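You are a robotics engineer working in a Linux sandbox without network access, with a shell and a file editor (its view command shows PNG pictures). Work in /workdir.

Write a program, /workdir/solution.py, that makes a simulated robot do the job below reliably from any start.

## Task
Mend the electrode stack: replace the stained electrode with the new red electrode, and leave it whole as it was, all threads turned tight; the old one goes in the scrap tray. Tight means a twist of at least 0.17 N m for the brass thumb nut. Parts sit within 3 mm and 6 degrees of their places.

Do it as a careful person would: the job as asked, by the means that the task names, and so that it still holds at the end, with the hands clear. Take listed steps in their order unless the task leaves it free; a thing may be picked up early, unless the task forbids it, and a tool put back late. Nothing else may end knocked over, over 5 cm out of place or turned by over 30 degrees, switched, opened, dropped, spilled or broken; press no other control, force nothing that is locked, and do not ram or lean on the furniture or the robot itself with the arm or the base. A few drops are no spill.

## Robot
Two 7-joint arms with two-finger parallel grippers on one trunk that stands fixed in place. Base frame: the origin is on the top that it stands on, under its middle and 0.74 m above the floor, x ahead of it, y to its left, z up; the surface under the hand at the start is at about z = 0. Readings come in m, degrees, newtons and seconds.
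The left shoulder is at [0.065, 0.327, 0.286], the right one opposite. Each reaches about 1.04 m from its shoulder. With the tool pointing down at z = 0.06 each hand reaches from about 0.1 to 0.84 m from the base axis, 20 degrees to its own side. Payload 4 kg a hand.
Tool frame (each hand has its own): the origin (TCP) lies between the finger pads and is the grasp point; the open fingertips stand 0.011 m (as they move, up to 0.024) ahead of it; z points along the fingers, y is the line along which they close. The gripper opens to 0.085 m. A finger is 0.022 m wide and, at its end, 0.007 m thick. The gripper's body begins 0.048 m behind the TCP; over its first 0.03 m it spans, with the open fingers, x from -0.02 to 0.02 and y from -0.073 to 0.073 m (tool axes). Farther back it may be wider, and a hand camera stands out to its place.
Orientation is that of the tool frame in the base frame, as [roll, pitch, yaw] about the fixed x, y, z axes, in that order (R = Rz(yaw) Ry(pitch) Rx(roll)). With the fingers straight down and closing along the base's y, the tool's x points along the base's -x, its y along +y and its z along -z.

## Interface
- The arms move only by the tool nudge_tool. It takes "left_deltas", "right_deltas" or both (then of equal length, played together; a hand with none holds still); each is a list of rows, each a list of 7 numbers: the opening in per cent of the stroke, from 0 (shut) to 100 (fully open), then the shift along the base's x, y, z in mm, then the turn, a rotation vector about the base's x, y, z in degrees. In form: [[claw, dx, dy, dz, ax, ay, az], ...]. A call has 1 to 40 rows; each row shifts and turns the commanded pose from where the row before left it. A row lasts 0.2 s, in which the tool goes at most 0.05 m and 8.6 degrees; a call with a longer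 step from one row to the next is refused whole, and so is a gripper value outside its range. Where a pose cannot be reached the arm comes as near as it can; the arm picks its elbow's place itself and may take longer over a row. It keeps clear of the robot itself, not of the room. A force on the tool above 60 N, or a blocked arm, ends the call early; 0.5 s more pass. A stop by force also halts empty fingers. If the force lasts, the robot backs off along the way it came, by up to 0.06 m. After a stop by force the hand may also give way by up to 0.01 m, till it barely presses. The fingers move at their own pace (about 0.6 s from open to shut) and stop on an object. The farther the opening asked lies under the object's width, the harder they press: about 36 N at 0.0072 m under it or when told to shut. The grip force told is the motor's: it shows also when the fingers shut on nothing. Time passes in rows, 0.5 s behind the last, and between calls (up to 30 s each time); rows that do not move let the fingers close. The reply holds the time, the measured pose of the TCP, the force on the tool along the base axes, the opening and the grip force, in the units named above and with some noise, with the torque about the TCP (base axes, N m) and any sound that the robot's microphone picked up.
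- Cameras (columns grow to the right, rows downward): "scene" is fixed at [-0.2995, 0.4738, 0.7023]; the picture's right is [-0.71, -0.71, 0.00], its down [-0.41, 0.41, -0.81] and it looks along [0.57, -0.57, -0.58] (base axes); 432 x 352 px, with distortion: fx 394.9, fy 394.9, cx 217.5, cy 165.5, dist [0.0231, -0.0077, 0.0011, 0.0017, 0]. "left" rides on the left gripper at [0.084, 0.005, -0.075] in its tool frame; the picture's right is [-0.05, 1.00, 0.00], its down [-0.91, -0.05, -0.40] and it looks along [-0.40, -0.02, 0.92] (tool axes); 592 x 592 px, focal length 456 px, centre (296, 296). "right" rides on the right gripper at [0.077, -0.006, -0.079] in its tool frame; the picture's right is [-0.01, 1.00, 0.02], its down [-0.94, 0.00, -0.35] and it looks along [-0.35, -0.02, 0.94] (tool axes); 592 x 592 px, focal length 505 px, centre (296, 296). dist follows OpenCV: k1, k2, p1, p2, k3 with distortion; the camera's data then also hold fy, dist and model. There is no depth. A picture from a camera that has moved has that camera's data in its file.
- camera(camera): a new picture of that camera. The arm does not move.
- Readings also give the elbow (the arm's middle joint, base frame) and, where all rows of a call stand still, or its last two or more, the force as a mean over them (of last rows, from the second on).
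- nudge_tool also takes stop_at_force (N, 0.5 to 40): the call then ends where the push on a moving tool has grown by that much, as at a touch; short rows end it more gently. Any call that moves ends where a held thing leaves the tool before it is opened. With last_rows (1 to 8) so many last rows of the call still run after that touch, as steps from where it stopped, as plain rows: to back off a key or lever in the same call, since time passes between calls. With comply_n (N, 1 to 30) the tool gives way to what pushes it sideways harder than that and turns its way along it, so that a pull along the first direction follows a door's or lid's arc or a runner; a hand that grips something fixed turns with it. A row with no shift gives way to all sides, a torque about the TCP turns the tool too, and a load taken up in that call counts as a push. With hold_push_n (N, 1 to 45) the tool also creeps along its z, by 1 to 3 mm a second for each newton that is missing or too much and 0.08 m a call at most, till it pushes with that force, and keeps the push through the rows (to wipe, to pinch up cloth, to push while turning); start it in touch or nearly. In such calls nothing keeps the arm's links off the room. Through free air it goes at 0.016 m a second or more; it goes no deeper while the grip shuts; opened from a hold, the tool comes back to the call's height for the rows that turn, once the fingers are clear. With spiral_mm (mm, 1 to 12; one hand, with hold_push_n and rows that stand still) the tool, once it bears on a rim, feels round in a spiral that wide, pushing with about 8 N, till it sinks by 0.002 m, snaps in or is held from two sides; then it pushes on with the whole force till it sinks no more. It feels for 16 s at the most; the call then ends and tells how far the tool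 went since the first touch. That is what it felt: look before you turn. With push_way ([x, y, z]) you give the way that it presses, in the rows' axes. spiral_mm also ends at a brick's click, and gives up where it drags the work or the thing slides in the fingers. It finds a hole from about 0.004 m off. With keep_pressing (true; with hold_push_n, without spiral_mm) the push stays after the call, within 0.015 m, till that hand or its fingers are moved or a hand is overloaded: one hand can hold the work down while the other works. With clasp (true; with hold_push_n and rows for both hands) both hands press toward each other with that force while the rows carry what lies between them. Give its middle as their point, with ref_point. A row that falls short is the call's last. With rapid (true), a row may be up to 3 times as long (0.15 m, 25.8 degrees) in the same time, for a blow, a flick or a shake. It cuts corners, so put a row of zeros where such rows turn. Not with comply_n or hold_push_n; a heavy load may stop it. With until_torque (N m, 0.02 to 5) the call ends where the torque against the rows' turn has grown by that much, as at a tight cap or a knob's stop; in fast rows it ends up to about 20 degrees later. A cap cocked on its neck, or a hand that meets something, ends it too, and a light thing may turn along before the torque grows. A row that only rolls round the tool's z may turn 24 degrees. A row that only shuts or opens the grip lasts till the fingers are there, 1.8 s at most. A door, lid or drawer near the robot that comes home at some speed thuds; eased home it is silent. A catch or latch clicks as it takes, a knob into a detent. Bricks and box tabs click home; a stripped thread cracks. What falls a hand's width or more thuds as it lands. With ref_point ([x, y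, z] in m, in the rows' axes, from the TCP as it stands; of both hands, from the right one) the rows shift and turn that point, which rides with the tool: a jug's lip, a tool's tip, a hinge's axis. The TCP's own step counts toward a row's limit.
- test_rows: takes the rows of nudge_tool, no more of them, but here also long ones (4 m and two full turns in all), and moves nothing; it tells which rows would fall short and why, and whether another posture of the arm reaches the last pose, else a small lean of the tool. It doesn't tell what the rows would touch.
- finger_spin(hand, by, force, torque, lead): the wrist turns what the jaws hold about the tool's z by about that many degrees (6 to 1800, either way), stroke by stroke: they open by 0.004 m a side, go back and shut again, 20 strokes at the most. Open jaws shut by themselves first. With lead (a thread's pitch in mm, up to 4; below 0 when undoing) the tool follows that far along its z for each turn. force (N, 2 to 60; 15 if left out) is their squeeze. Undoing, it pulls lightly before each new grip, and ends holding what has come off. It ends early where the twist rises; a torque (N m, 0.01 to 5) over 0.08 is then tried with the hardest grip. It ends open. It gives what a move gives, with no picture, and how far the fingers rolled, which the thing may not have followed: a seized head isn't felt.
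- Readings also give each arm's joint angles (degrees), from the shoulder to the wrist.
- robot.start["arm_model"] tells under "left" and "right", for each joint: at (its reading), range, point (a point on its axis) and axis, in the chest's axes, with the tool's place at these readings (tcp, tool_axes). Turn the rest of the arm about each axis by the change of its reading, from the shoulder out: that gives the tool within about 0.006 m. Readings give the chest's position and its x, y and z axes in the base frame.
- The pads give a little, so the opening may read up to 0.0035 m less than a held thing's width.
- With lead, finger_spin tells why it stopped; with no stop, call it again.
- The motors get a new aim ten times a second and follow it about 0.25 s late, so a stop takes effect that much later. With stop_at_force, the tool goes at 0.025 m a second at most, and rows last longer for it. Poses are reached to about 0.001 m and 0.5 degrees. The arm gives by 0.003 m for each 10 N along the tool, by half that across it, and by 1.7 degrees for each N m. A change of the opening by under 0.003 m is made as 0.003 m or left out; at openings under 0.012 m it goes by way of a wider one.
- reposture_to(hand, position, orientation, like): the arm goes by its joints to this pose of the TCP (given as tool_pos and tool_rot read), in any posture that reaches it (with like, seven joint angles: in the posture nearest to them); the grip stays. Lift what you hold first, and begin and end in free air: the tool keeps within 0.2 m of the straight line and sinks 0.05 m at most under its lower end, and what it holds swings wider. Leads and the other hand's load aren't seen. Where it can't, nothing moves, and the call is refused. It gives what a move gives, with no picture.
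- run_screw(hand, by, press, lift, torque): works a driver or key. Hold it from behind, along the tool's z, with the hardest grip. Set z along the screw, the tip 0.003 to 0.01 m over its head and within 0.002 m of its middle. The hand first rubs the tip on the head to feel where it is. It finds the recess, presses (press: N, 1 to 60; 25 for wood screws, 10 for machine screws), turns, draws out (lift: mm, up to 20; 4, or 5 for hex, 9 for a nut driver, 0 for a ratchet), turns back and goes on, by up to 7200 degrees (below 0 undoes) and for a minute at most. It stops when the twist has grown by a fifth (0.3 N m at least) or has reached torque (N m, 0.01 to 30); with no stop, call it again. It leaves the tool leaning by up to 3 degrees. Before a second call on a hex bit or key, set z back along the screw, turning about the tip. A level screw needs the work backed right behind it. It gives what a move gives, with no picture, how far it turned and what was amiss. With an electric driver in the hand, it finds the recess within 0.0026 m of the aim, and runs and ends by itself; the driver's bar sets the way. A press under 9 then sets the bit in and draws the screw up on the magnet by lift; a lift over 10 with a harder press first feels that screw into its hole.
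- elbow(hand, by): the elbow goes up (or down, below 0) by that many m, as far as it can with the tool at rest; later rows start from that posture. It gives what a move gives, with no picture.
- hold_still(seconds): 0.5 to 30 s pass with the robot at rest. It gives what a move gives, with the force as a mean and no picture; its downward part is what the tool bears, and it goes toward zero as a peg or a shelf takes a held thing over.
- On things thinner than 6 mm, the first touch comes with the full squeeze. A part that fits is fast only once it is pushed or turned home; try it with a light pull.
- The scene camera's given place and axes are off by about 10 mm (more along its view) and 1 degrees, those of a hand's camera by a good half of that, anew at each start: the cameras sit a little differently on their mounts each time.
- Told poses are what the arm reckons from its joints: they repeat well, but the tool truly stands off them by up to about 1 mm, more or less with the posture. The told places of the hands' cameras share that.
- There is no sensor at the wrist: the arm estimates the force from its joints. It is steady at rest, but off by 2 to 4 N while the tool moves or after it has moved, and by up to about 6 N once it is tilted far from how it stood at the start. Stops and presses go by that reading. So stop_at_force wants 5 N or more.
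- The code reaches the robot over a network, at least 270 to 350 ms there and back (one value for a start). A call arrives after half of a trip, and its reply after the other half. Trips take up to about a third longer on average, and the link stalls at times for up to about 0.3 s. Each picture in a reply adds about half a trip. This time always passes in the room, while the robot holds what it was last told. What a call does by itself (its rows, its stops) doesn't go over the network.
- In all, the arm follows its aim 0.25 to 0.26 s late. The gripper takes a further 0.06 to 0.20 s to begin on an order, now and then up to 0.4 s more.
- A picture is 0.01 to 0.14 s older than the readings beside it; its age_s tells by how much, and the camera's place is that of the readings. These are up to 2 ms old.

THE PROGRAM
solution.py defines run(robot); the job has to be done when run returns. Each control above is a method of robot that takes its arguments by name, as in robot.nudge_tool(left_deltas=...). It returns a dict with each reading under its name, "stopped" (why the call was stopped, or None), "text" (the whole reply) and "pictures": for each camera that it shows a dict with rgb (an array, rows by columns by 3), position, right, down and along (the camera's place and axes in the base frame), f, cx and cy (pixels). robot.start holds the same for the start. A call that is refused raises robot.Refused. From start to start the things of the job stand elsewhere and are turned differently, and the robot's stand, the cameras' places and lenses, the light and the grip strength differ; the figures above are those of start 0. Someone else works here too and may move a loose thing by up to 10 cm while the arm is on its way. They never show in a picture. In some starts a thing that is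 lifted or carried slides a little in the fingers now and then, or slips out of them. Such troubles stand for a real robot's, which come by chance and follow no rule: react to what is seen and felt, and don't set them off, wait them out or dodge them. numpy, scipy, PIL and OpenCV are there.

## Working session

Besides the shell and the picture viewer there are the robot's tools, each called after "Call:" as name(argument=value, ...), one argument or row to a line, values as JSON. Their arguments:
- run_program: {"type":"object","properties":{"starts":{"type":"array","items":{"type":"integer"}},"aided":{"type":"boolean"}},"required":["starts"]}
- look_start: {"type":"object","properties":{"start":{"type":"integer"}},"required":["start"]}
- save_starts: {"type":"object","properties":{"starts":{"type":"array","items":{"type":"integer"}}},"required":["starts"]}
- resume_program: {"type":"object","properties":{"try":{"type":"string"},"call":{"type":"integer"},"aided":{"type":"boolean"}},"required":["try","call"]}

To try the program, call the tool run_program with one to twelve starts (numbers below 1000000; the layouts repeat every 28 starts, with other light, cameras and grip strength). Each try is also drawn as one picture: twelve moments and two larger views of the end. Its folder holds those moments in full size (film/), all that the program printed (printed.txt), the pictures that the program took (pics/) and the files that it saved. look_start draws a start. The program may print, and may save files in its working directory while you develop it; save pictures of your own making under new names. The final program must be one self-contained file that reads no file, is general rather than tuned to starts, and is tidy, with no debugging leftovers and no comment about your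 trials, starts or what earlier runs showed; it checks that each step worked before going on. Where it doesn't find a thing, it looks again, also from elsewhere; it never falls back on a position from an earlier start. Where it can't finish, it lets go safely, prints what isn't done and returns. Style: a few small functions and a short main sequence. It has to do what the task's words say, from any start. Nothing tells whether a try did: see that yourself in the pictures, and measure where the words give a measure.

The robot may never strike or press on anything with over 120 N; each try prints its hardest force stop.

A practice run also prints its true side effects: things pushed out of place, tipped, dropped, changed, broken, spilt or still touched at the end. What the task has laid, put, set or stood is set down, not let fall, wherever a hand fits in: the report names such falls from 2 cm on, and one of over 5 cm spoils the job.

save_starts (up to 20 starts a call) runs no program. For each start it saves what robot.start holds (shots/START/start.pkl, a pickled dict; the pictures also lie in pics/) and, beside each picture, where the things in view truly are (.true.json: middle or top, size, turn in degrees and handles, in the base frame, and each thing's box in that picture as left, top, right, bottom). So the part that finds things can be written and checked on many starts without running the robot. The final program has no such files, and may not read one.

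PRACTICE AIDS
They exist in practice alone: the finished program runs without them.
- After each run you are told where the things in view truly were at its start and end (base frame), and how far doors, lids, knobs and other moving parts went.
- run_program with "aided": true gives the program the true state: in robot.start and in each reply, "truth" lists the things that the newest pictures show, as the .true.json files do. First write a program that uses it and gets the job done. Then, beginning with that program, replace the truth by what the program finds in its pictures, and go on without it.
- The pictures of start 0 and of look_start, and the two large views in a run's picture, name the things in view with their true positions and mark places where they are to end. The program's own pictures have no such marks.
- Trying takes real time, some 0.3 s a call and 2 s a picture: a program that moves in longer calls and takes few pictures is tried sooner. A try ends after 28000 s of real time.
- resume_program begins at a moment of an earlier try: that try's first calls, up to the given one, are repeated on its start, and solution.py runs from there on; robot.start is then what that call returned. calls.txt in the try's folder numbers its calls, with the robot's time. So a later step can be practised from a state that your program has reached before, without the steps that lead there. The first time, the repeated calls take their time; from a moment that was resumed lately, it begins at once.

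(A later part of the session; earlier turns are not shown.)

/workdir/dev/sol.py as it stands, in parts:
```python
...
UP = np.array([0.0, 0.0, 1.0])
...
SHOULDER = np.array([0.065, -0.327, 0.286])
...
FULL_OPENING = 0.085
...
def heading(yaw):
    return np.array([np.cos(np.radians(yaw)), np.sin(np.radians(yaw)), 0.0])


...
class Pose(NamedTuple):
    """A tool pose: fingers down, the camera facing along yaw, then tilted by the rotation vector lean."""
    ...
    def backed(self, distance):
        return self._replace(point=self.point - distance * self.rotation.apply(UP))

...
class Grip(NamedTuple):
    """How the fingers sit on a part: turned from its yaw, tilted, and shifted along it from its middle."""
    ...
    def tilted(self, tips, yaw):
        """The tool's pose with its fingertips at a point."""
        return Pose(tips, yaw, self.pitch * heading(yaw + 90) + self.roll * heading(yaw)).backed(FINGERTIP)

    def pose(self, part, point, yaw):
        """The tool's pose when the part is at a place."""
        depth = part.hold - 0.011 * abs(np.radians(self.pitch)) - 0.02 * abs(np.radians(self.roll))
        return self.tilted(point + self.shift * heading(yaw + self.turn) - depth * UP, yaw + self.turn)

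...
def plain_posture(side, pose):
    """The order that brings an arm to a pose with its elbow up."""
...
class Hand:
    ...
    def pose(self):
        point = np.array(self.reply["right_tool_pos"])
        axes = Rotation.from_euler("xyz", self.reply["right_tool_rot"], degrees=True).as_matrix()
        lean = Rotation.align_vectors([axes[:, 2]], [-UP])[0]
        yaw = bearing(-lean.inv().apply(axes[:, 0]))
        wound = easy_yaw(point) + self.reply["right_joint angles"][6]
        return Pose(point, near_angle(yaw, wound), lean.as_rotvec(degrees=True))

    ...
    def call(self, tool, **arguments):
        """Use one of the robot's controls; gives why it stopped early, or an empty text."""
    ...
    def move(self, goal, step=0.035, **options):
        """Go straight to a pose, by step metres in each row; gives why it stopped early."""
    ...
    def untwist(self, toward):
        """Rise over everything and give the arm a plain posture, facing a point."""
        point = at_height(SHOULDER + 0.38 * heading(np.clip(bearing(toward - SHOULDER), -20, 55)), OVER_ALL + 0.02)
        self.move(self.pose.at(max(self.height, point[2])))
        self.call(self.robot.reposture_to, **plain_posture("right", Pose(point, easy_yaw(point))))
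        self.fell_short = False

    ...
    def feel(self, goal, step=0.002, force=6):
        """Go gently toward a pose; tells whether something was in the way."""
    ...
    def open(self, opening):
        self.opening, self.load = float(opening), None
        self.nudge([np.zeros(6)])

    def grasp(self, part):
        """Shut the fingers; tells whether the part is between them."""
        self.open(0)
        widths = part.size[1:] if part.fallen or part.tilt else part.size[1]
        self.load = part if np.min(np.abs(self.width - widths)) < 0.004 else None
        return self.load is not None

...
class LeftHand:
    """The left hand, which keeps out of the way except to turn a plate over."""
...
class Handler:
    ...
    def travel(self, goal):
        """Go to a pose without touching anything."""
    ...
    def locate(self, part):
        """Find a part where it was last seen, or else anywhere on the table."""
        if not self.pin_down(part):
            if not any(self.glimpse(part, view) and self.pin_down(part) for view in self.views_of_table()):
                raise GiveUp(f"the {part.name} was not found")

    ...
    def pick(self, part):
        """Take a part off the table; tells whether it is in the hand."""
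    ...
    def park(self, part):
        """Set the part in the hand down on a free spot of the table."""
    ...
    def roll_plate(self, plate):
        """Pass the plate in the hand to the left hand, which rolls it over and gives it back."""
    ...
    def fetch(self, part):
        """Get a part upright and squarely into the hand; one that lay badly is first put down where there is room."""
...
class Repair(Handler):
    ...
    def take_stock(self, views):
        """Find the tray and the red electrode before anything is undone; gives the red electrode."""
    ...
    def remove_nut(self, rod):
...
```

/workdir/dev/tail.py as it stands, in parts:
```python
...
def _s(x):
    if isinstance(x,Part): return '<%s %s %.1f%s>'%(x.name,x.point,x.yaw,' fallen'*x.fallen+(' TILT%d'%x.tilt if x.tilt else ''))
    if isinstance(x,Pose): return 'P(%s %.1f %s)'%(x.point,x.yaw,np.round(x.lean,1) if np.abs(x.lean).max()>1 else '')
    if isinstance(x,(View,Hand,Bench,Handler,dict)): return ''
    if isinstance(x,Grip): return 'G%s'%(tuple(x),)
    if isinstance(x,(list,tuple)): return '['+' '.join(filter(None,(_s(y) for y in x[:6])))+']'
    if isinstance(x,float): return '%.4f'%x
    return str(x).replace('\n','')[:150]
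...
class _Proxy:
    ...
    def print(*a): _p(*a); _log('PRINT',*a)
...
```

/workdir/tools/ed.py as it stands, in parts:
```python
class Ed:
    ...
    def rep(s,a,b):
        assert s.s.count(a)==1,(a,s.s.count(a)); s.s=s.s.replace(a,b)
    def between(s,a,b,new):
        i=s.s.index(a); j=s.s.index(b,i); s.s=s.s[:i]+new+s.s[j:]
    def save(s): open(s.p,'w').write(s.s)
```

```bash
cd /workdir && sed -n 940,1340p dev/sol.py
```

```text
        self.locate(part)
        self.grip = self.choose_grip(part)
        pose = self.grip.pose(part, part.point, part.yaw)
        hand.open(part.size[1] + self.grip.slack)
        self.travel(pose.backed(0.045))
        hand.settle(pose.backed(0.045))
        if part.fallen or self.still_there(part, pose.yaw):
            if hand.feel(pose, 0.004):
                hand.move(hand.pose.backed(0.0015))
            if hand.height < pose.point[2] + 0.005 and (part.fallen or self.still_there(part, pose.yaw)):
                if not hand.grasp(part):
                    hand.open(part.size[1] + self.grip.slack)
        hand.move(pose.backed(0.045), 0.015)
        return hand.load is part

    def free_spot(self, part):
        """A place near the stack with room round it for the part and the hand."""
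        bench, obstacles, opening = self.bench, self.bench.obstacles(part), part.size[1] + 0.016
        cells = bench.cells[::2, ::2][bench.heights[::2, ::2] == 0] + part.size[2] * UP
        cells = cells[(cells[:, 0] > 0.08) & (gap(cells, SHOULDER) > 0.28) & (gap(cells, SHOULDER) < 0.62)]
        cost = gap(cells, bench.middle) + 0.3 * np.abs(gap(cells, SHOULDER) - 0.42)
        for spare, turn in itertools.product((0.04, 0.02), (0, 90, 30, 60, -30, 120, 150, 180)):
            yaw = bench.yaw - turn - self.grip.turn
            for cell in cells[np.argsort(cost)]:
                pose = self.grip.pose(part, cell, yaw)
                if reachable(pose) and clearance(obstacles, pose, opening) > 0.012:
                    level = Grip(self.grip.turn).pose(part, cell - 0.004 * UP, yaw)
                    if clearance(obstacles, level, opening, part.size + spare) > 0.012:
                        return cell, yaw
        raise GiveUp(f"there is no room to put down the {part.name}")

    def set_down(self, part, point, yaw):
        """Lower the part in the hand to a place and let go; if it meets something early, keep it and tell so."""
        hand, pose = self.hand, self.grip.pose(part, point, yaw)
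        above = pose.at(pose.point[2] + 0.04)
        self.travel(above)
        landed = hand.feel(pose.at(pose.point[2] - 0.012)) and hand.height < pose.point[2] + part.hold + 0.001
        if landed:
            hand.open(part.size[1] + 0.012)
            part.point, part.yaw, part.fallen = point, yaw, False
        hand.move(above, 0.015)
        return landed

    def park(self, part):
        """Set the part in the hand down on a free spot of the table."""
        self.grip = self.grip._replace(roll=0.0)
        for _ in range(4):
            point, yaw = self.free_spot(part)
            if self.set_down(part, point, yaw):
                return
            self.bench.heights[outside_by(self.bench.cells, point, yaw, part.size) < 0.01] = 0.03
        raise GiveUp(f"the {part.name} could not be put down")

    def tip_nut(self, nut):
        """Set the nut in the hand down with the hand leaning far over, which tips it on by a step."""
        self.grip = Grip(pitch=55)
        self.park(nut)
        self.hand.untwist(nut.point)

    def roll_plate(self, plate):
        """Pass the plate in the hand to the left hand, which rolls it over and gives it back."""
        hand, left, width = self.hand, LeftHand(self.hand), self.hand.width
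        offer = Grip().pose(plate, HANDOVER.point + plate.size[2] / 2 * UP, HANDOVER.yaw)
        take = Grip(pitch=90).tilted(HANDOVER.point, HANDOVER.yaw).backed(0.025 - self.grip.shift * 0)
        hand.untwist(SHOULDER + heading(0))
        left.go(take.backed(0.08))
        self.travel(offer)
        left.nudge(FULL_OPENING, ahead=0.08)
        left.nudge(0)
        hand.open(plate.size[1] + 0.02)
        hand.move(offer.backed(0.08), 0.02)
        left.nudge(0, roll=plate.tilt)
        hand.move(offer, 0.02)
        hand.grasp(plate)
        left.nudge(FULL_OPENING)
        left.nudge(FULL_OPENING, ahead=-0.08)
        hand.untwist(SHOULDER + heading(0))
        left.go(LEFT_REST)
        self.grip = Grip()
        self.park(plate)

    def fetch(self, part):
        """Get a part upright and squarely into the hand; one that lay badly is first put down where there is room."""
        for _ in range(10):
            if not self.pick(part):
                continue
            if part.tilt and part.is_nut:
                self.tip_nut(part)
            elif part.tilt and not self.grip.awkwardness:
                self.roll_plate(part)
            elif part.fallen or self.grip.awkwardness:
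                self.park(part)
            else:
                self.grip = Grip()
                return
        raise GiveUp(f"the {part.name} could not be picked up")


# ---------------------------------------------------------------- the work on the stack

class Repair(Handler):
    """Takes the stack apart and builds it up again."""

    def take_stock(self, views):
        """Find the tray and the red electrode before anything is undone; gives the red electrode."""
        bench = self.bench
        if not self.sight_tray(views):
            self.locate_tray()
        bench.unmap(bench.tray.point, bench.tray.yaw, bench.tray.size)
        red = Part("red electrode", "red", ELECTRODE * bench.unit, bench.middle)
        for view in views:
            if (holes := self.holes_of(red, view)) is not None:
                red.place(holes)
                self.hand.camera.red_hue = np.median(near_angle(face_hsv(view, red.point, red.yaw, red.size)[0], 0))
                break
        else:
            self.locate(red)
        bench.unmap(red.point, red.yaw, red.size)
        bench.parts.append(red)
        return red

    def over_rods(self, part, point):
        """The pose that holds a part just clear of the rod ends."""
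        return Grip().pose(part, point + (part.size[2] + 0.012) * UP, self.bench.yaw)

    def nut_lift(self, nut, rod):
        """How far over the clamp bar the nut sits on a rod, by the camera; None if it isn't there."""
        seat = at_height(rod, self.bench.bar_top + nut.size[2])
        self.hand.open(nut.size[1] + 0.016)
        for turn in (0, -60, 60):
            self.travel(Pose(seat + 0.05 * UP, self.bench.yaw + turn))
            view = self.hand.look()
            for hole in nuts_in(view, seat[2] + 0.004, self.bench.unit):
                top, miss = triangulate(np.array([view.eye, rod + UP]), np.array([hole, rod]))
                if miss < 0.002 and -0.004 < top[2] - seat[2] < 0.02:
                    nut.point = at_height(rod, top[2])
                    return top[2] - seat[2]
        return None

    def reach_nut(self, nut):
        """Put the open fingers round a nut on its rod."""
        pose = Grip().pose(nut, nut.point, self.bench.yaw)
        self.hand.move(pose.backed(0.016))
        self.hand.settle(pose.backed(0.016))
        if self.hand.feel(pose, 0.004):
            raise GiveUp("the fingers do not go round the nut")

    def unscrew(self, nut, rod):
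        """Turn a nut off its rod and lift it clear; near the thread's end a light pull tells whether it is free."""
        hand, self.grip = self.hand, Grip()
        for _ in range(10):
            lift = self.nut_lift(nut, rod)
            if lift is None:
                raise Dropped(f"the {nut.name} fell off its rod")
            self.reach_nut(nut)
            came_off = "come off" in hand.spin(by=-1800, lead=-THREAD_PITCH_MM)
            try:
                if (came_off or lift > 0.0035) and hand.grasp(nut):
                    if not hand.feel(hand.pose.at(self.over_rods(nut, rod).point[2]), 0.003, 8):
                        return
            except Dropped as mishap:
                print(mishap)
        raise GiveUp(f"the {nut.name} does not come off")

    def remove_nut(self, rod):
        nut = Part("thumb nut", "brass", NUT * self.bench.unit, rod, self.bench.yaw)
        self.bench.parts.append(nut)
        try:
            self.unscrew(nut, rod)
            self.park(nut)
        except Dropped as mishap:
            print(mishap)
            self.locate(nut)
        return nut

    def top_colour(self):
        """The colour of the uppermost plate on the rods."""
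        bench = self.bench
        for turn in (0, -50, 50):
            self.travel(Pose(bench.middle + 0.05 * UP, bench.yaw + turn))
            top = at_height(bench.middle, bench.pile_top)
            if colour := face_colour(self.hand.look(), top, bench.yaw, ELECTRODE * bench.unit):
                return colour
        raise GiveUp("the top of the stack could not be made out")

    def top_plate(self):
        bench, colour = self.bench, self.top_colour()
        if bench.pile_top == bench.bar_top:
            return Part("clamp bar", "grey", CLAMP_BAR * bench.unit)
        if colour in ("red", "brown"):
            return Part("stained electrode", "brown", ELECTRODE * bench.unit)
        if colour == "grey":
            raise GiveUp("no stained electrode was found")
        return Part(f"{colour} electrode", colour, ELECTRODE * bench.unit)

    def lift_off(self, plate):
        """Draw the uppermost plate up off the rods."""
        hand, bench = self.hand, self.bench
        seat, clear = at_height(bench.middle, bench.pile_top), self.over_rods(plate, bench.middle)
        self.grip = Grip()
        for _ in range(4):
            hand.open(plate.size[1] + 0.016)
            self.travel(clear)
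            hand.settle(clear)
            try:
                if hand.feel(self.grip.pose(plate, seat, bench.yaw), 0.005) or not hand.grasp(plate):
                    continue
                if hand.feel(clear, 0.005, 12) and hand.move(hand.pose.at(clear.point[2]), 0.003, comply_n=2):
                    continue
            except Dropped as mishap:
                print(mishap)
                hand.open(plate.size[1] + 0.016)
                if self.top_plate().colour == plate.colour:
                    continue
            bench.pile_top -= plate.size[2]
            bench.parts.append(plate)
            return
        raise GiveUp(f"the {plate.name} does not come off the rods")

    def remove_plate(self, plate):
        self.lift_off(plate)
        try:
            if self.hand.load:
                return self.park(plate)
        except Dropped as mishap:
            print(mishap)
        self.locate(plate)

    def pose_in_tray(self, plate):
        """The least tilted pose that the arm reaches and that holds the plate on the tray's floor."""
        bench, tray = self.bench, self.bench.tray
        point = at_height(tray.point, bench.table + TRAY_FLOOR * bench.unit + plate.size[2])
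        obstacles, inward = bench.obstacles(plate), heading(bearing(point - SHOULDER) + 90)
        for tilt, skew, turn in itertools.product((0, 5, 10, 15, 20, 25, 30, -10, -20), (0, 20, -20), (0, 180)):
            yaw = near_angle(2 * tray.yaw, 2 * bench.yaw) / 2 + skew + turn
            pose = Grip().pose(plate, point, yaw).backed(-FINGERTIP)._replace(lean=tilt * inward).backed(FINGERTIP)
            if reachable(pose) and clearance(obstacles, pose.at(pose.point[2] + 0.03), plate.size[1] + 0.012) > 0.008:
                return pose
        raise GiveUp("the scrap tray is out of reach")

    def lay_in_tray(self, plate):
        """Lower the plate in the hand into the tray and let go, unless it meets the rim."""
        hand, pose = self.hand, self.pose_in_tray(plate)
        sag = np.abs(pose.rotation.as_matrix()[2, :2]) @ plate.size[:2] / 2
        above = pose.at(pose.point[2] + sag + 0.04)
        self.travel(above)
        if hand.feel(pose.at(pose.point[2] - 0.008), force=5) and hand.height < pose.point[2] + sag + plate.hold:
            hand.open(plate.size[1] + 0.012)
            plate.point, plate.yaw = at_height(self.bench.tray.point, self.bench.table + plate.size[2]), pose.yaw
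        hand.move(above, 0.015)

    def is_in_tray(self, plate):
        tray = self.bench.tray
        self.locate(plate)
        self.locate_tray()
        edge, _ = outline(plate.point, plate.yaw, plate.size)
        return outside_by(edge, tray.point, tray.yaw, tray.size).max() < 0 and plate.point[2] < tray.point[2] + 0.002

    def scrap(self, plate):
        """Take the stained electrode off the rods and lay it in the tray."""
        self.locate_tray()
        self.lift_off(plate)
        for _ in range(6):
            try:
                if not self.hand.load:
                    if self.is_in_tray(plate):
                        return
                    self.fetch(plate)
                self.lay_in_tray(plate)
                if self.hand.load:
                    self.park(plate)
            except Dropped as mishap:
                print(mishap)
        raise GiveUp("the stained electrode is not in the scrap tray")

    def thread_on(self, part, axis, top):
        """Slide the part in the hand down the rods till its top is at a height; tells whether it got there."""
        hand, clear = self.hand, self.over_rods(part, axis)
        seated = Grip().pose(part, at_height(axis, top), self.bench.yaw).point[2]
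        on_rod_ends = clear.point[2] - 0.012
        self.travel(clear)
        hand.settle(clear)
        for attempt in range(4):
            if attempt:
                hand.feel_for_rod()
            for z, step in ((on_rod_ends - 0.005, 0.002), (seated + 0.012, 0.005), (seated - 0.004, 0.002)):
                if hand.height > z and hand.feel(hand.pose.at(z), step):
                    break
            slid = min(part.hold, on_rod_ends - seated - 0.0015) if attempt else 0.003
            if hand.height < seated + slid:
                return True
        return False

    def install(self, plate):
        """Put a plate back on the rods and see that it lies on top of the pile."""
        hand, bench = self.hand, self.bench
        clear = self.over_rods(plate, bench.middle).point[2]
        for _ in range(5):
            try:
                self.fetch(plate)
                if not self.thread_on(plate, bench.middle, bench.pile_top + plate.size[2]):
                    hand.move(hand.pose.at(clear), 0.005)
                    self.park(plate)
                    continue
            except Dropped as mishap:
                print(mishap)
            hand.open(plate.size[1] + 0.016)
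            hand.move(hand.pose.at(max(clear, hand.height)), 0.02)
            bench.pile_top += plate.size[2]
            if self.top_colour() == plate.colour:
                return bench.parts.remove(plate)
            bench.pile_top -= plate.size[2]
        raise GiveUp(f"the {plate.name} does not go on the rods")

    def start_nut(self, nut, rod):
        """Set a nut on its rod and give it a first turn."""
        for _ in range(5):
            try:
                self.fetch(nut)
                if not self.thread_on(nut, rod, self.bench.bar_top + THREAD_LENGTH * self.bench.unit + nut.size[2]):
                    self.hand.move(self.over_rods(nut, rod), 0.005)
                    self.park(nut)
                    continue
                self.hand.load = None
                self.hand.spin(by=360, lead=THREAD_PITCH_MM)
            except Dropped as mishap:
                print(mishap)
            if self.nut_lift(nut, rod) is not None:
                return
        raise GiveUp(f"a {nut.name} does not go on its rod")

    def tighten(self, nut, rod):
        """Turn a nut down till it sits on the clamp bar and resists the torque; where the pads slip, less is asked."""
        torque, resists = TIGHT_TORQUE, False
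        for _ in range(14):
            lift = self.nut_lift(nut, rod)
            if lift is None:
                self.start_nut(nut, rod)
                continue
            seated = lift < 0.002
            if seated and resists:
                return
            self.reach_nut(nut)
            if resists:
                self.hand.spin(by=-360, lead=-THREAD_PITCH_MM)
            resists = "torque asked for" in self.hand.spin(by=1800, lead=THREAD_PITCH_MM, torque=torque)
            if seated and not resists:
                torque = max(0.8 * torque, LEAST_TORQUE)
        raise GiveUp(f"a {nut.name} is not tight")

    def stand_clear(self):
        """Put down what is still in the hand, if that can be done, and lift the hand away."""
        hand = self.hand
        try:
            if hand.load:
                hand.feel(hand.pose.at(self.bench.table), 0.004)
        except Dropped as mishap:
            print(mishap)
        hand.open(min(hand.width + 0.012, FULL_OPENING))
        hand.move(hand.pose.at(0.33), 0.02)


def mend(repair, views, to_do):
    red = repair.take_stock(views)
    rods = repair.bench.rods
    nuts = [repair.remove_nut(rod) for rod in rods]
    good = []
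    while (plate := repair.top_plate()).colour != "brown":
        repair.remove_plate(plate)
        good.append(plate)
    repair.scrap(plate)
    to_do.pop(0)
    for plate in [red, *reversed(good)]:
        repair.install(plate)
    to_do.pop(0)
    for nut, rod in zip(nuts, rods):
        repair.start_nut(nut, rod)
        repair.tighten(nut, rod)
    for nut, rod in zip(nuts, rods):
        repair.tighten(nut, rod)
    to_do.pop(0)


def run(robot):
    hand, repair = Hand(robot), None
    to_do = ["stained electrode to the scrap tray", "stack rebuilt with the red electrode", "both nuts tight"]
    try:
        ready_arms(hand)
        bench, views = survey(hand)
        repair = Repair(hand, bench)
        mend(repair, views, to_do)
    except (GiveUp, robot.Refused) as reason:
        print(f"Stopped: {reason}. Not done: {'; '.join(to_do)}.")
    if repair:
        repair.stand_clear()
```

```bash
cd /workdir && cat dev/tail.py dev/build.sh exp/common.py exp/drop1.py exp/drop2.py exp/drop3.py; for f in cp ed lg offline old sum; do echo "=== $f"; cat tools/$f.py; done; ls runs | tail -30
```

```text
# ======== development logging (not part of the final program)
import functools, pickle, traceback, time
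np.set_printoptions(precision=4, suppress=True, linewidth=250)
_depth=[0]; _state={'n':0,'t':0,'truth':{}}
def _log(*a):
    with open('log.txt','a') as f: f.write('%3d %6.1f '%(_state['n'],_state['t'])+' '*_depth[0]+' '.join(map(str,a))+'\n')
def _s(x):
    if isinstance(x,Part): return '<%s %s %.1f%s>'%(x.name,x.point,x.yaw,' fallen'*x.fallen+(' TILT%d'%x.tilt if x.tilt else ''))
    if isinstance(x,Pose): return 'P(%s %.1f %s)'%(x.point,x.yaw,np.round(x.lean,1) if np.abs(x.lean).max()>1 else '')
    if isinstance(x,(View,Hand,Bench,Handler,dict)): return ''
    if isinstance(x,Grip): return 'G%s'%(tuple(x),)
    if isinstance(x,(list,tuple)): return '['+' '.join(filter(None,(_s(y) for y in x[:6])))+']'
    if isinstance(x,float): return '%.4f'%x
    return str(x).replace('\n','')[:150]
def _trace(f,quiet=False):
    @functools.wraps(f)
    def g(*a,**k):
        if not quiet: _log('>',f.__name__,*filter(None,map(_s,a)))
        _depth[0]+=1
        try: r=f(*a,**k)
        except Exception as e: _depth[0]-=1; _log('!',f.__name__,repr(e)); raise
        _depth[0]-=1
        part=[x for x in a if isinstance(x,Part)]
        if quiet or r is not None: _log('<',f.__name__,_s(r),*(map(_s,part) if f.__name__=='pin_down' else []))
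        return r
    return g
REPLAY=None
def HOOK(robot,name,k): return getattr(robot,name)(**k)
def _record(r):
    r=dict(r); r['pictures']={c:dict(p,rgb=p.get('png') if 'png' in p else cv2.imencode('.png',p['rgb'],[cv2.IMWRITE_PNG_COMPRESSION,1])[1]) for c,p in (r.get('pictures') or {}).items() if c=='right'}
    for p in r['pictures'].values(): p.pop('png',None)
    with open('replies.pkl','ab') as f: pickle.dump(r,f)
def _unpack(r):
    return dict(r,pictures={c:dict(p,png=p['rgb'],rgb=cv2.imdecode(p['rgb'],1)) for c,p in r['pictures'].items()})
class _Proxy:
    def __init__(s,r):
        s._r=r; s.start=r.start; s.Refused=r.Refused; s._old=[]
        if REPLAY:
            with open('/workdir/runs/%s/replies.pkl'%REPLAY[0],'rb') as f: s._old=[pickle.load(f) for _ in range(REPLAY[1]+1)]
            s.start=_unpack(s._old.pop(0))
        _record(s.start)
    def __getattr__(s,name):
        f=getattr(s._r,name)
        def g(**k):
            r=_unpack(s._old.pop(0)) if s._old else HOOK(s._r,name,k); _record(r); _state['n']+=1; _state['t']=r.get('time',_state['t'])
            opts={a:b for a,b in k.items() if 'deltas' not in a and a not in('hand','camera','position','orientation','like')}
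            if name=='camera':
                ch=[]
                for t in r.get('truth') or []:
                    if 'centre' in t:
                        key=(t['name'],tuple(t['centre']),t.get('tilt'))
                        if key not in _state['truth']: _state['truth'][key]=1; ch.append('%s %s y%s t%s z%s;'%(t['name'],t['centre'],t['yaw'],t.get('tilt'),t['foot_top_z']))
                _log('. cam',*(['TRUE']+ch if ch else []))
            else:
                extra=[l for l in r['text'].split('\n') if not l.startswith(('time','left_','right_','chest','left joints allow','right joints allow'))]
                _log('.',name[:5],len(k.get('right_deltas',[])),opts or '',np.array(r['right_tool_pos']),r['right_tool_rot'],'F',r['right_force'],'w',r['right_gripper_width'],'q',np.round(r['right_joint angles']).astype(int),'e%.2f'%r['right_elbow'][2],*[e[:200] for e in extra],*(['LEFT',r['left_tool_pos'],r['left_tool_rot'],r['left_force'],r['left_gripper_width'],np.round(r['left_joint angles']).astype(int),r['left_elbow']] if 'left_deltas' in k or k.get('hand')=='left' else []))
            return r
        return g
for _n in ('find_stack','calibrate','touch','measure_stack'): globals()[_n]=_trace(globals()[_n])
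for _n in ('fit_mount','tray_in'): globals()[_n]=_trace(globals()[_n],True)
for _c in (Handler,Repair):
    for _n,_f in list(vars(_c).items()):
        if callable(_f) and not isinstance(_f,staticmethod) and _n not in('__init__','has_room','over_rods','views_of','views_of_table','travel','way_to','likeliest','outline_of','place_by_holes'):
            setattr(_c,_n,_trace(_f,_n in('holes_of','glimpse','place_by_outlines','choose_grip','free_spot','still_there','pose_in_tray')))
Hand.untwist=_trace(Hand.untwist)
_run=run
def run(robot):
    global print
    _p=print
    def print(*a): _p(*a); _log('PRINT',*a)
    t=time.process_time()
    try: _run(_Proxy(robot))
    except Exception: print(traceback.format_exc()[-900:])
    print('calls',_state['n'],'sim',_state['t'],'cpu %.0f'%(time.process_time()-t))
#!/bin/bash
cd /workdir; (cat dev/sol.py; echo; echo "import builtins; print=builtins.print"; cat dev/tail.py $1) > solution.py; python -c "import solution"

def skip_to(hand,n):
    while _state['n']<n:
        if hand.robot._old[0]['pictures']: hand.picture()
        else: hand.reply=hand.robot.hold_still()
def let_fall(repair,part,point=None,yaw=None,lean=np.zeros(3)):
    hand=repair.hand
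    if point is not None: repair.travel(Pose(np.array(point),hand.pose.yaw if yaw is None else yaw,np.array(lean,float)))
    hand.open(0.05); part.point,part.fallen=hand.pose.point,True

REPLAY=('032_start53',109)
def truth(hand,names,near):
    r=hand.robot.camera(camera='right')
    t=min((t for t in r['truth'] if any(n in t['name'] for n in names) and 'centre' in t),key=lambda t:gap(np.array(t['centre']),near))
    print('  ',_state['n'],t['name'],t['centre'],'y',t['yaw'],'t',t.get('tilt'),t['foot_top_z']); return t
def spot(self,part):
    bench, obstacles = self.bench, self.bench.obstacles(part)
    cells = bench.cells[::2, ::2][bench.heights[::2, ::2] == 0] + part.size[2] * UP
    cells = cells[(cells[:, 0] > 0.08) & (gap(cells, SHOULDER) > 0.28) & (gap(cells, SHOULDER) < 0.62)]
    cost = gap(cells, bench.middle) + 0.3 * np.abs(gap(cells, SHOULDER) - 0.42)
    for cell in cells[np.argsort(cost)]:
        for t in (90,-90,60,-60,120,-120):
            yaw=easy_yaw(cell)+t
            if all(reachable(p) and clearance(obstacles,p,0.04,part.size+0.04)>0.012 for p in (Grip(pitch=a).pose(part,cell,yaw) for a in (0,30,62))): return cell,yaw
def mend(repair,views,to_do):
    red=repair.take_stock(views)
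    nuts=[repair.remove_nut(rod) for rod in repair.bench.rods]
    nut=nuts[1]; hand=repair.hand; bench=repair.bench
    repair.pick(nut)
    cell,yaw=spot(repair,nut); print(cell,yaw)
    for k in range(4):
        pose=Pose(at_height(cell,bench.table+0.012),yaw,62*heading(yaw+90)).backed(0.021)
        repair.travel(pose.at(0.07)); print(hand.reply['right_joint angles'],hand.reply['right_elbow'])
        hand.feel(pose.at(pose.point[2]-0.006)); print('down',hand.height-pose.point[2])
        hand.open(nut.size[1]+0.008); hand.move(pose.at(0.07),0.015)
        nut.point=cell
        for v in itertools.islice(repair.views_of(nut.point),4): pass
        t=truth(hand,['nut'],cell); nut.point=at_height(t['centre'],t['foot_top_z'][1])
        pose=Pose(at_height(t['centre'],t['centre'][2]+0.02),yaw)
        hand.open(nut.size[1]+0.016); repair.travel(pose.backed(0.045)); hand.look()
        if k==3: break
        hand.feel(pose,0.004); hand.look(); print('grasp',hand.grasp(nut),hand.width); hand.move(pose.backed(0.045),0.015)

REPLAY=('032_start53',109)
def truth(hand,name):
    r=hand.robot.camera(camera='right')
    for t in r['truth']:
        if name in t['name']: print('  ',_state['n'],t['name'],t['centre'],'y',t['yaw'],'t',t.get('tilt'),t['foot_top_z']); return t
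def mend(repair,views,to_do):
    red=repair.take_stock(views)
    nuts=[repair.remove_nut(rod) for rod in repair.bench.rods]
    hand=repair.hand; bench=repair.bench; rng=np.random.default_rng(0)
    for k in range(4):
        plate=repair.top_plate(); top=bench.pile_top
        for up,off in ((0,0),(0.015,0),(0.015,0.001),(0.015,0.002),(0.015,0.01)):
            bench.pile_top=top
            repair.lift_off(plate); bench.parts.remove(plate)
            if up: hand.move(hand.pose._replace(point=hand.pose.point+up*UP+off*heading(rng.uniform(0,360))))
            hand.open(plate.size[1]+0.004); hand.open(0.045); print(up,off,[l for l in hand.reply['text'].split('\n') if 'heard' in l])
            hand.move(hand.pose.at(0.24)); hand.move(Pose(at_height(bench.middle,0.24),bench.yaw+50))
            t=truth(hand,plate.name)
            if not t or t['foot_top_z'][1]<0.06: break
            if abs(t['foot_top_z'][1]-top)>0.003: return
REPLAY=('034_start53',195)
def mend(repair,views,to_do):
    red=repair.take_stock(views)
    nuts=[repair.remove_nut(rod) for rod in repair.bench.rods]
    hand=repair.hand; b=repair.bench
    skip_to(hand,195); hand.opening=.045
    bar=Part("clamp bar","grey",CLAMP_BAR*b.unit,np.array([0.4067,0.1243,0.0085]),-62.1,fallen=True)
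    b.pile_top-=bar.size[2]; b.parts+=[bar]
    blue=repair.top_plate(); repair.lift_off(blue)
    let_fall(repair,blue,hand.pose.point+[0.005,0,0.01])
    repair.locate(blue); print(_state['n'],_s(blue))
    repair.install(blue)
    repair.install(bar)
=== cp
"""cp.py run out cols size call... : montage of camera pictures at the given call numbers (from replies.pkl); 'a-b' = all in range"""
import sys,pickle,cv2,numpy as np
sys.path.insert(0,'/workdir/tools'); from mont import mont
def replies(run):
    out=[]
    with open(f'/workdir/runs/{run}/replies.pkl','rb') as f:
        while True:
            try: out.append(pickle.load(f))
            except EOFError: return out
def picture(r):
    p=r['pictures']['right']; return dict(p,rgb=cv2.imdecode(p['rgb'],1))
if __name__=='__main__':
    R=replies(sys.argv[1]); ims=[]
    for a in sys.argv[5:]:
        lo,hi=(a.split('-')*2)[:2] if '-' in a else (a,a)
        for n in range(int(lo),int(hi)+1):
            if n<len(R) and R[n]['pictures']:
                im=picture(R[n])['rgb'][...,::-1].copy(); cv2.putText(im,str(n),(5,30),0,1,(0,0,255),2); ims.append(im)
    mont(ims,sys.argv[2],int(sys.argv[3]),int(sys.argv[4]))
=== ed
class Ed:
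    def __init__(s,p='/workdir/dev/sol.py'): s.p=p; s.s=open(p).read()
    def rep(s,a,b):
        assert s.s.count(a)==1,(a,s.s.count(a)); s.s=s.s.replace(a,b)
    def between(s,a,b,new):
        i=s.s.index(a); j=s.s.index(b,i); s.s=s.s[:i]+new+s.s[j:]
    def save(s): open(s.p,'w').write(s.s)
=== lg
"""lg.py run first last [all]: compact log"""
import sys,re
r=sys.argv[1]; a,b=int(sys.argv[2]),int(sys.argv[3]); full=len(sys.argv)>4
for l in open(f'/workdir/runs/{r}/log.txt'):
    m=re.match(r'\s*(\d+)\s+([\d.]+)\s+(.*)',l)
    if not m: print(l.rstrip()); continue
    if not a<=int(m[1])<=b: continue
    t=m[3]
    if 'tray_in None' in t or t=='. cam': continue
    if not full and (t.startswith(('. elbow','. cam','> nut_lift','> reach_nut','> locate ','> pin_down','> sight_tray','< sight_tray','> top_','< top_plate','> fetch','> park','> set_down','< sight [','< holes_of [','< glimpse False','< pick True','< set_down True')) or (t.startswith('. nudge') and 'stopped' not in t and 'spiral' not in t and 'reach' not in t)): continue
    t=re.sub(r'stopped in row (\d+) \(right hand\): the force on the tool changed by as much as was asked.*',r'TOUCH r\1',t).replace('; the commanded pose is now the measured one','').replace("{'stop_at_force': ",'{f')
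    t=re.sub(r' +',' ',t).replace('[ ','[').replace(', ',' ')
    if len(sys.argv)<=5: t=re.sub(r' q \[.*? (-?\d+)\] ',r' q7=\1 ',t)
    print(m[1],t[:330])
=== offline
"""state(run,N): replay N recorded calls offline through solution.py; gives (module, repair)"""
import sys,os,importlib
sys.path.insert(0,'/workdir')
def state(run,n):
    os.makedirs('/tmp/off',exist_ok=True); os.chdir('/tmp/off')
    for f in ('log.txt','replies.pkl'):
        if os.path.exists(f): os.remove(f)
    import solution as S; importlib.reload(S)
    S.REPLAY=(run,n); S._record=lambda r:None
    class End(BaseException): pass
    def hook(*a): raise End()
    S.HOOK=hook
    class R:
        start=None
        class Refused(Exception): pass
        def __getattr__(s,n): return None
    keep=[]; init=S.Handler.__init__
    def i(s,*a): init(s,*a); keep.append(s)
    S.Handler.__init__=i
    try: S._run(S._Proxy(R()))
    except End: pass
    os.chdir('/workdir')
    return S,keep[0]
=== old
"""load(run) for runs without replies.pkl: camera, bench, handler, views by call number"""
import sys,re,glob
sys.path[:0]=['/workdir/dev','/workdir/tools']
from sol import *
from pics import pic
def nums(s): return np.array([float(x) for x in re.findall(r'-?\d+\.\d*(?:e-?\d+)?',s)])
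def load(run,heights=True):
    L=[m.groups() for l in open(f'/workdir/runs/{run}/log.txt') if (m:=re.match(r'\s*(\d+)\s+([\d.]+)\s+(.*)',l))]
    L=[(int(n),t) for n,_,t in L]
    files=[f for f in sorted(glob.glob(f'/workdir/runs/{run}/pics/*_right.png'),key=lambda f:int(f.split('/')[-1].split('_')[0])) if '/000_' not in f]
    F=dict(zip([n for n,t in L if t.startswith('. cam')],files))
    cam=Camera(); cam.cast=colour_cast([pic(f) for f in files[:6]])
    x=nums([t for n,t in L if t.startswith('< fit_mount')][-1]); cam.mount=x[:6].copy(); tops=x[6:12].reshape(2,3)
    tc=[(n,float(t.split()[-1])) for n,t in L if t.startswith('< touch')]
    V=lambda n:View(pic(F[n]),cam)
    cam.mount[3:]+=V(tc[0][0]+1).axes.T@UP*(tc[0][1]-tops[0,2])
    b=Bench(tops,tc[1][1]); views=[V(n) for n in F if n<tc[0][0]]
    if heights: b.heights=height_bounds(views,b.cells,b.CELL); b.unmap(b.middle,b.yaw,BASE_PLATE*b.unit)
    class H: camera=cam
    r=Repair(H(),b)
    try: r.take_stock(views)
    except AttributeError: print(run,'take_stock needs to move')
    return L,F,V,r
RUNS=[d.split('/')[-1] for p in ('018','030','031') for d in sorted(glob.glob(f'/workdir/runs/{p}_*'))]
=== sum
"""sum.py prefix: one line per run with notable events"""
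import sys,re,glob
for d in sorted(glob.glob('/workdir/runs/%s_*'%sys.argv[1]),key=lambda d:int(d.split('start')[1])):
    ev=[];cnt={}
    for l in open(d+'/log.txt'):
        m=re.match(r'\s*(\d+)\s+([\d.]+)\s+(.*)',l)
        if not m: continue
        n,t=m[1],m[3]
        for key,pat in (('untw','> untwist'),('reach','right hand out of reach'),('spiral','spiral_mm'),('gone','still_there False'),('pickF','pick False'),('pinF','pin_down False'),('setF','set_down False'),('thrF','thread_on False'),('trayF','is_in_tray False'),('heard','heard'),('turn','> turn_upright'),('hard','too hard'),('comply','comply'),('back',"'by': -360"),('lowT',"'torque': 0.2")):
            if pat in t: cnt.setdefault(key,[]).append(n)
        if 'choose_grip' in t and not re.search(r'G\(\d+, 0, 0, 0, 0.016',t): ev.append(n+':'+t[14:].replace(' ',''))
        if t.startswith('PRINT'): ev.append(n+':'+t[6:])
        if t.startswith('< holes_of None') and int(n)>50: cnt.setdefault('miss',[]).append(n)
    print(d.split('/')[-1],*['%s=%s'%(k,','.join(v[:8])+('+%d'%(len(v)-8) if len(v)>8 else '')) for k,v in cnt.items()],*ev)
026_start1
027_start1
028_start1
029_start8
030_start14
030_start20
030_start30
030_start32
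030_start33
030_start34
030_start35
030_start38
030_start39
030_start40
030_start41
030_start46
031_start34
031_start35
031_start47
031_start49
031_start51
031_start52
031_start53
031_start54
031_start55
032_start53
033_start53
034_start53
035_start53
036_start53
```

```bash
cd /workdir && cat > /tmp/e1.py <<'EOF'
import sys; sys.path.insert(0,'/workdir/tools')
from ed import Ed
e=Ed()
e.rep('''LEFT_REST = Pose(np.array([0.12, 0.62, 0.5]), 180)
HANDOVER = Pose(np.array([0.42, 0.0, 0.44]), 105)
''','')
e.rep('''(0.3, 0.1, -260), (0.18, 0.2, -240))]
''','''(0.3, 0.1, -260), (0.18, 0.2, -240))]
LEFT_REST = Pose(np.array([0.12, 0.62, 0.5]), 180)
HANDOVER = Pose(np.array([0.42, 0.0, 0.44]), 105)
''')
e.between('class LeftHand:','def ready_arms','''class LeftHand:
    """The left hand, which keeps out of the way except to turn a plate over."""

    def __init__(self, right):
        self.right = right

    def go(self, pose):
        self.right.call(self.right.robot.reposture_to, **plain_posture("left", pose))

    def nudge(self, opening, ahead=0.0, roll=0.0):
        """Go along the fingers, or roll about them the way that the wrist has room for; gives the opening."""
        right = self.right
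        axis = Rotation.from_euler("xyz", right.reply["left_tool_rot"], degrees=True).apply(UP)
        count = int(max(abs(ahead) / 0.01, roll / 8)) + 1
        step = np.outer([1000 * ahead, np.copysign(roll, -right.reply["left_joint angles"][6])], axis) / count
        right.call(right.robot.nudge_tool, left_deltas=[[100 * opening / FULL_OPENING, *step.ravel().tolist()]] * count)
        return right.reply["left_gripper_width"]


''')
e.rep('''    hand.call(robot.reposture_to, **plain_posture("left", Pose(np.array([0.12, 0.62, 0.5]), 180)))
''','''    LeftHand(hand).go(LEFT_REST)
''')
e.between('    def roll_plate','    def fetch','''    def roll_plate(self, plate):
        """Pass the plate in the hand to the left hand, which rolls it over and gives it back; then put it down."""
        hand, left = self.hand, LeftHand(self.hand)
        offer = Grip().pose(plate, HANDOVER.point + plate.size[2] / 2 * UP, HANDOVER.yaw)
        take = Grip(pitch=90).tilted(HANDOVER.point, HANDOVER.yaw).backed(0.025)
        hand.untwist(SHOULDER + heading(0))
        try:
            left.go(take.backed(0.08))
            self.travel(offer)
            left.nudge(FULL_OPENING, ahead=0.08)
            if abs(left.nudge(0) - hand.width) < 0.004:
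                hand.open(plate.size[1] + 0.02)
                plate.point, plate.fallen = offer.point, True
                hand.move(offer.backed(0.08), 0.02)
                left.nudge(0, roll=plate.tilt)
                hand.feel(offer, 0.005)
                hand.grasp(plate)
        finally:
            left.nudge(FULL_OPENING)
            left.nudge(FULL_OPENING, ahead=-0.08)
            hand.untwist(SHOULDER + heading(0))
            left.go(LEFT_REST)
        self.grip = Grip()
        if hand.load:
            self.park(plate)

''')
e.save()
EOF
python /tmp/e1.py
cat > exp/roll1.py <<'EOF'
REPLAY=('032_start53',109)
def mend(repair,views,to_do):
    red=repair.take_stock(views)
    nuts=[repair.remove_nut(rod) for rod in repair.bench.rods]
    hand=repair.hand
    repair.pick(red); red.tilt=180
    repair.roll_plate(red)
    repair.locate(red); print(_state['n'],_s(red))
    repair.fetch(red); print(_state['n'],_s(red))
    red.tilt=90
    repair.roll_plate(red)
    repair.locate(red); print(_state['n'],_s(red))
    repair.fetch(red); print(_state['n'],_s(red))
    repair.park(red)
EOF
dev/build.sh "exp/common.py exp/roll1.py"
```

```text
(no output)
```

Call:
resume_program(
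  try="runs/032_start53",
  call=109,
  aided=true,
)

```text
start 53: the program ran to its end; ended at 1124 s after 242 calls; force stops 0; side effects: none; picture: runs/037_start53/film.png
truly, at the start (base frame, m): white electrode middle [0.292, 0.041, 0.019], turned -79.0 degrees; green electrode middle [0.292, 0.041, 0.035], turned -79.0 degrees; red electrode middle [0.293, 0.179, 0.005], turned -173.0 degrees; yellow electrode middle [0.292, 0.041, 0.065], turned -79.0 degrees; purple electrode middle [0.292, 0.041, 0.08], turned -79.0 degrees; blue electrode middle [0.292, 0.041, 0.095], turned -79.0 degrees; clamp bar middle [0.292, 0.041, 0.109], turned -79.0 degrees; brass thumb nut middle [0.285, 0.076, 0.121], turned -79.0 degrees; brass thumb nut middle [0.299, 0.006, 0.122], turned 105.0 degrees; stained electrode middle [0.292, 0.041, 0.05], turned -79.0 degrees; scrap tray inside top [0.235, -0.174, 0.001], turned -109.0 degrees; leaflet middle [0.499, 0.199, 0.13], turned -66.0 degrees; scrap tray middle [0.235, -0.174, 0.009], turned -109.0 degrees; spares case middle [0.559, -0.356, 0.022], turned -95.0 degrees; service case middle [0.311, 0.559, 0.034], turned -83.0 degrees
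truly, at the end (base frame, m): white electrode middle [0.292, 0.041, 0.019], turned -79.0 degrees; green electrode middle [0.292, 0.041, 0.035], turned -79.0 degrees; red electrode middle [0.404, -0.011, 0.005], turned 101.0 degrees; yellow electrode middle [0.292, 0.041, 0.065], turned -79.0 degrees; purple electrode middle [0.292, 0.041, 0.08], turned -79.0 degrees; blue electrode middle [0.292, 0.041, 0.096], turned -79.0 degrees; clamp bar middle [0.292, 0.041, 0.109], turned -79.0 degrees; brass thumb nut middle [0.196, 0.021, 0.005], turned -100.0 degrees; brass thumb nut middle [0.18, 0.084, 0.005], turned -93.0 degrees; stained electrode middle [0.292, 0.041, 0.05], turned -79.0 degrees; scrap tray inside top [0.235, -0.174, 0.001], turned -109.0 degrees; leaflet middle [0.499, 0.199, 0.13], turned -66.0 degrees; scrap tray middle [0.235, -0.174, 0.009], turned -109.0 degrees
solution.py:1007: UserWarning: Gimbal lock detected. Setting third angle to zero since it is not possible to uniquely determine all angles.
  left.go(take.backed(0.08))
152 <red electrode [ 0.405  -0.0128  0.0121] -77.7 TILT180>
203 <red electrode [ 0.4047 -0.0127  0.0132] -78.0>
245 <red electrode [ 0.4041 -0.0119  0.0181] 100.0 fallen TILT90>
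344 <red electrode [ 0.4043 -0.0109  0.0131] -77.7>
calls 351 sim 1124.3 cpu 8
```

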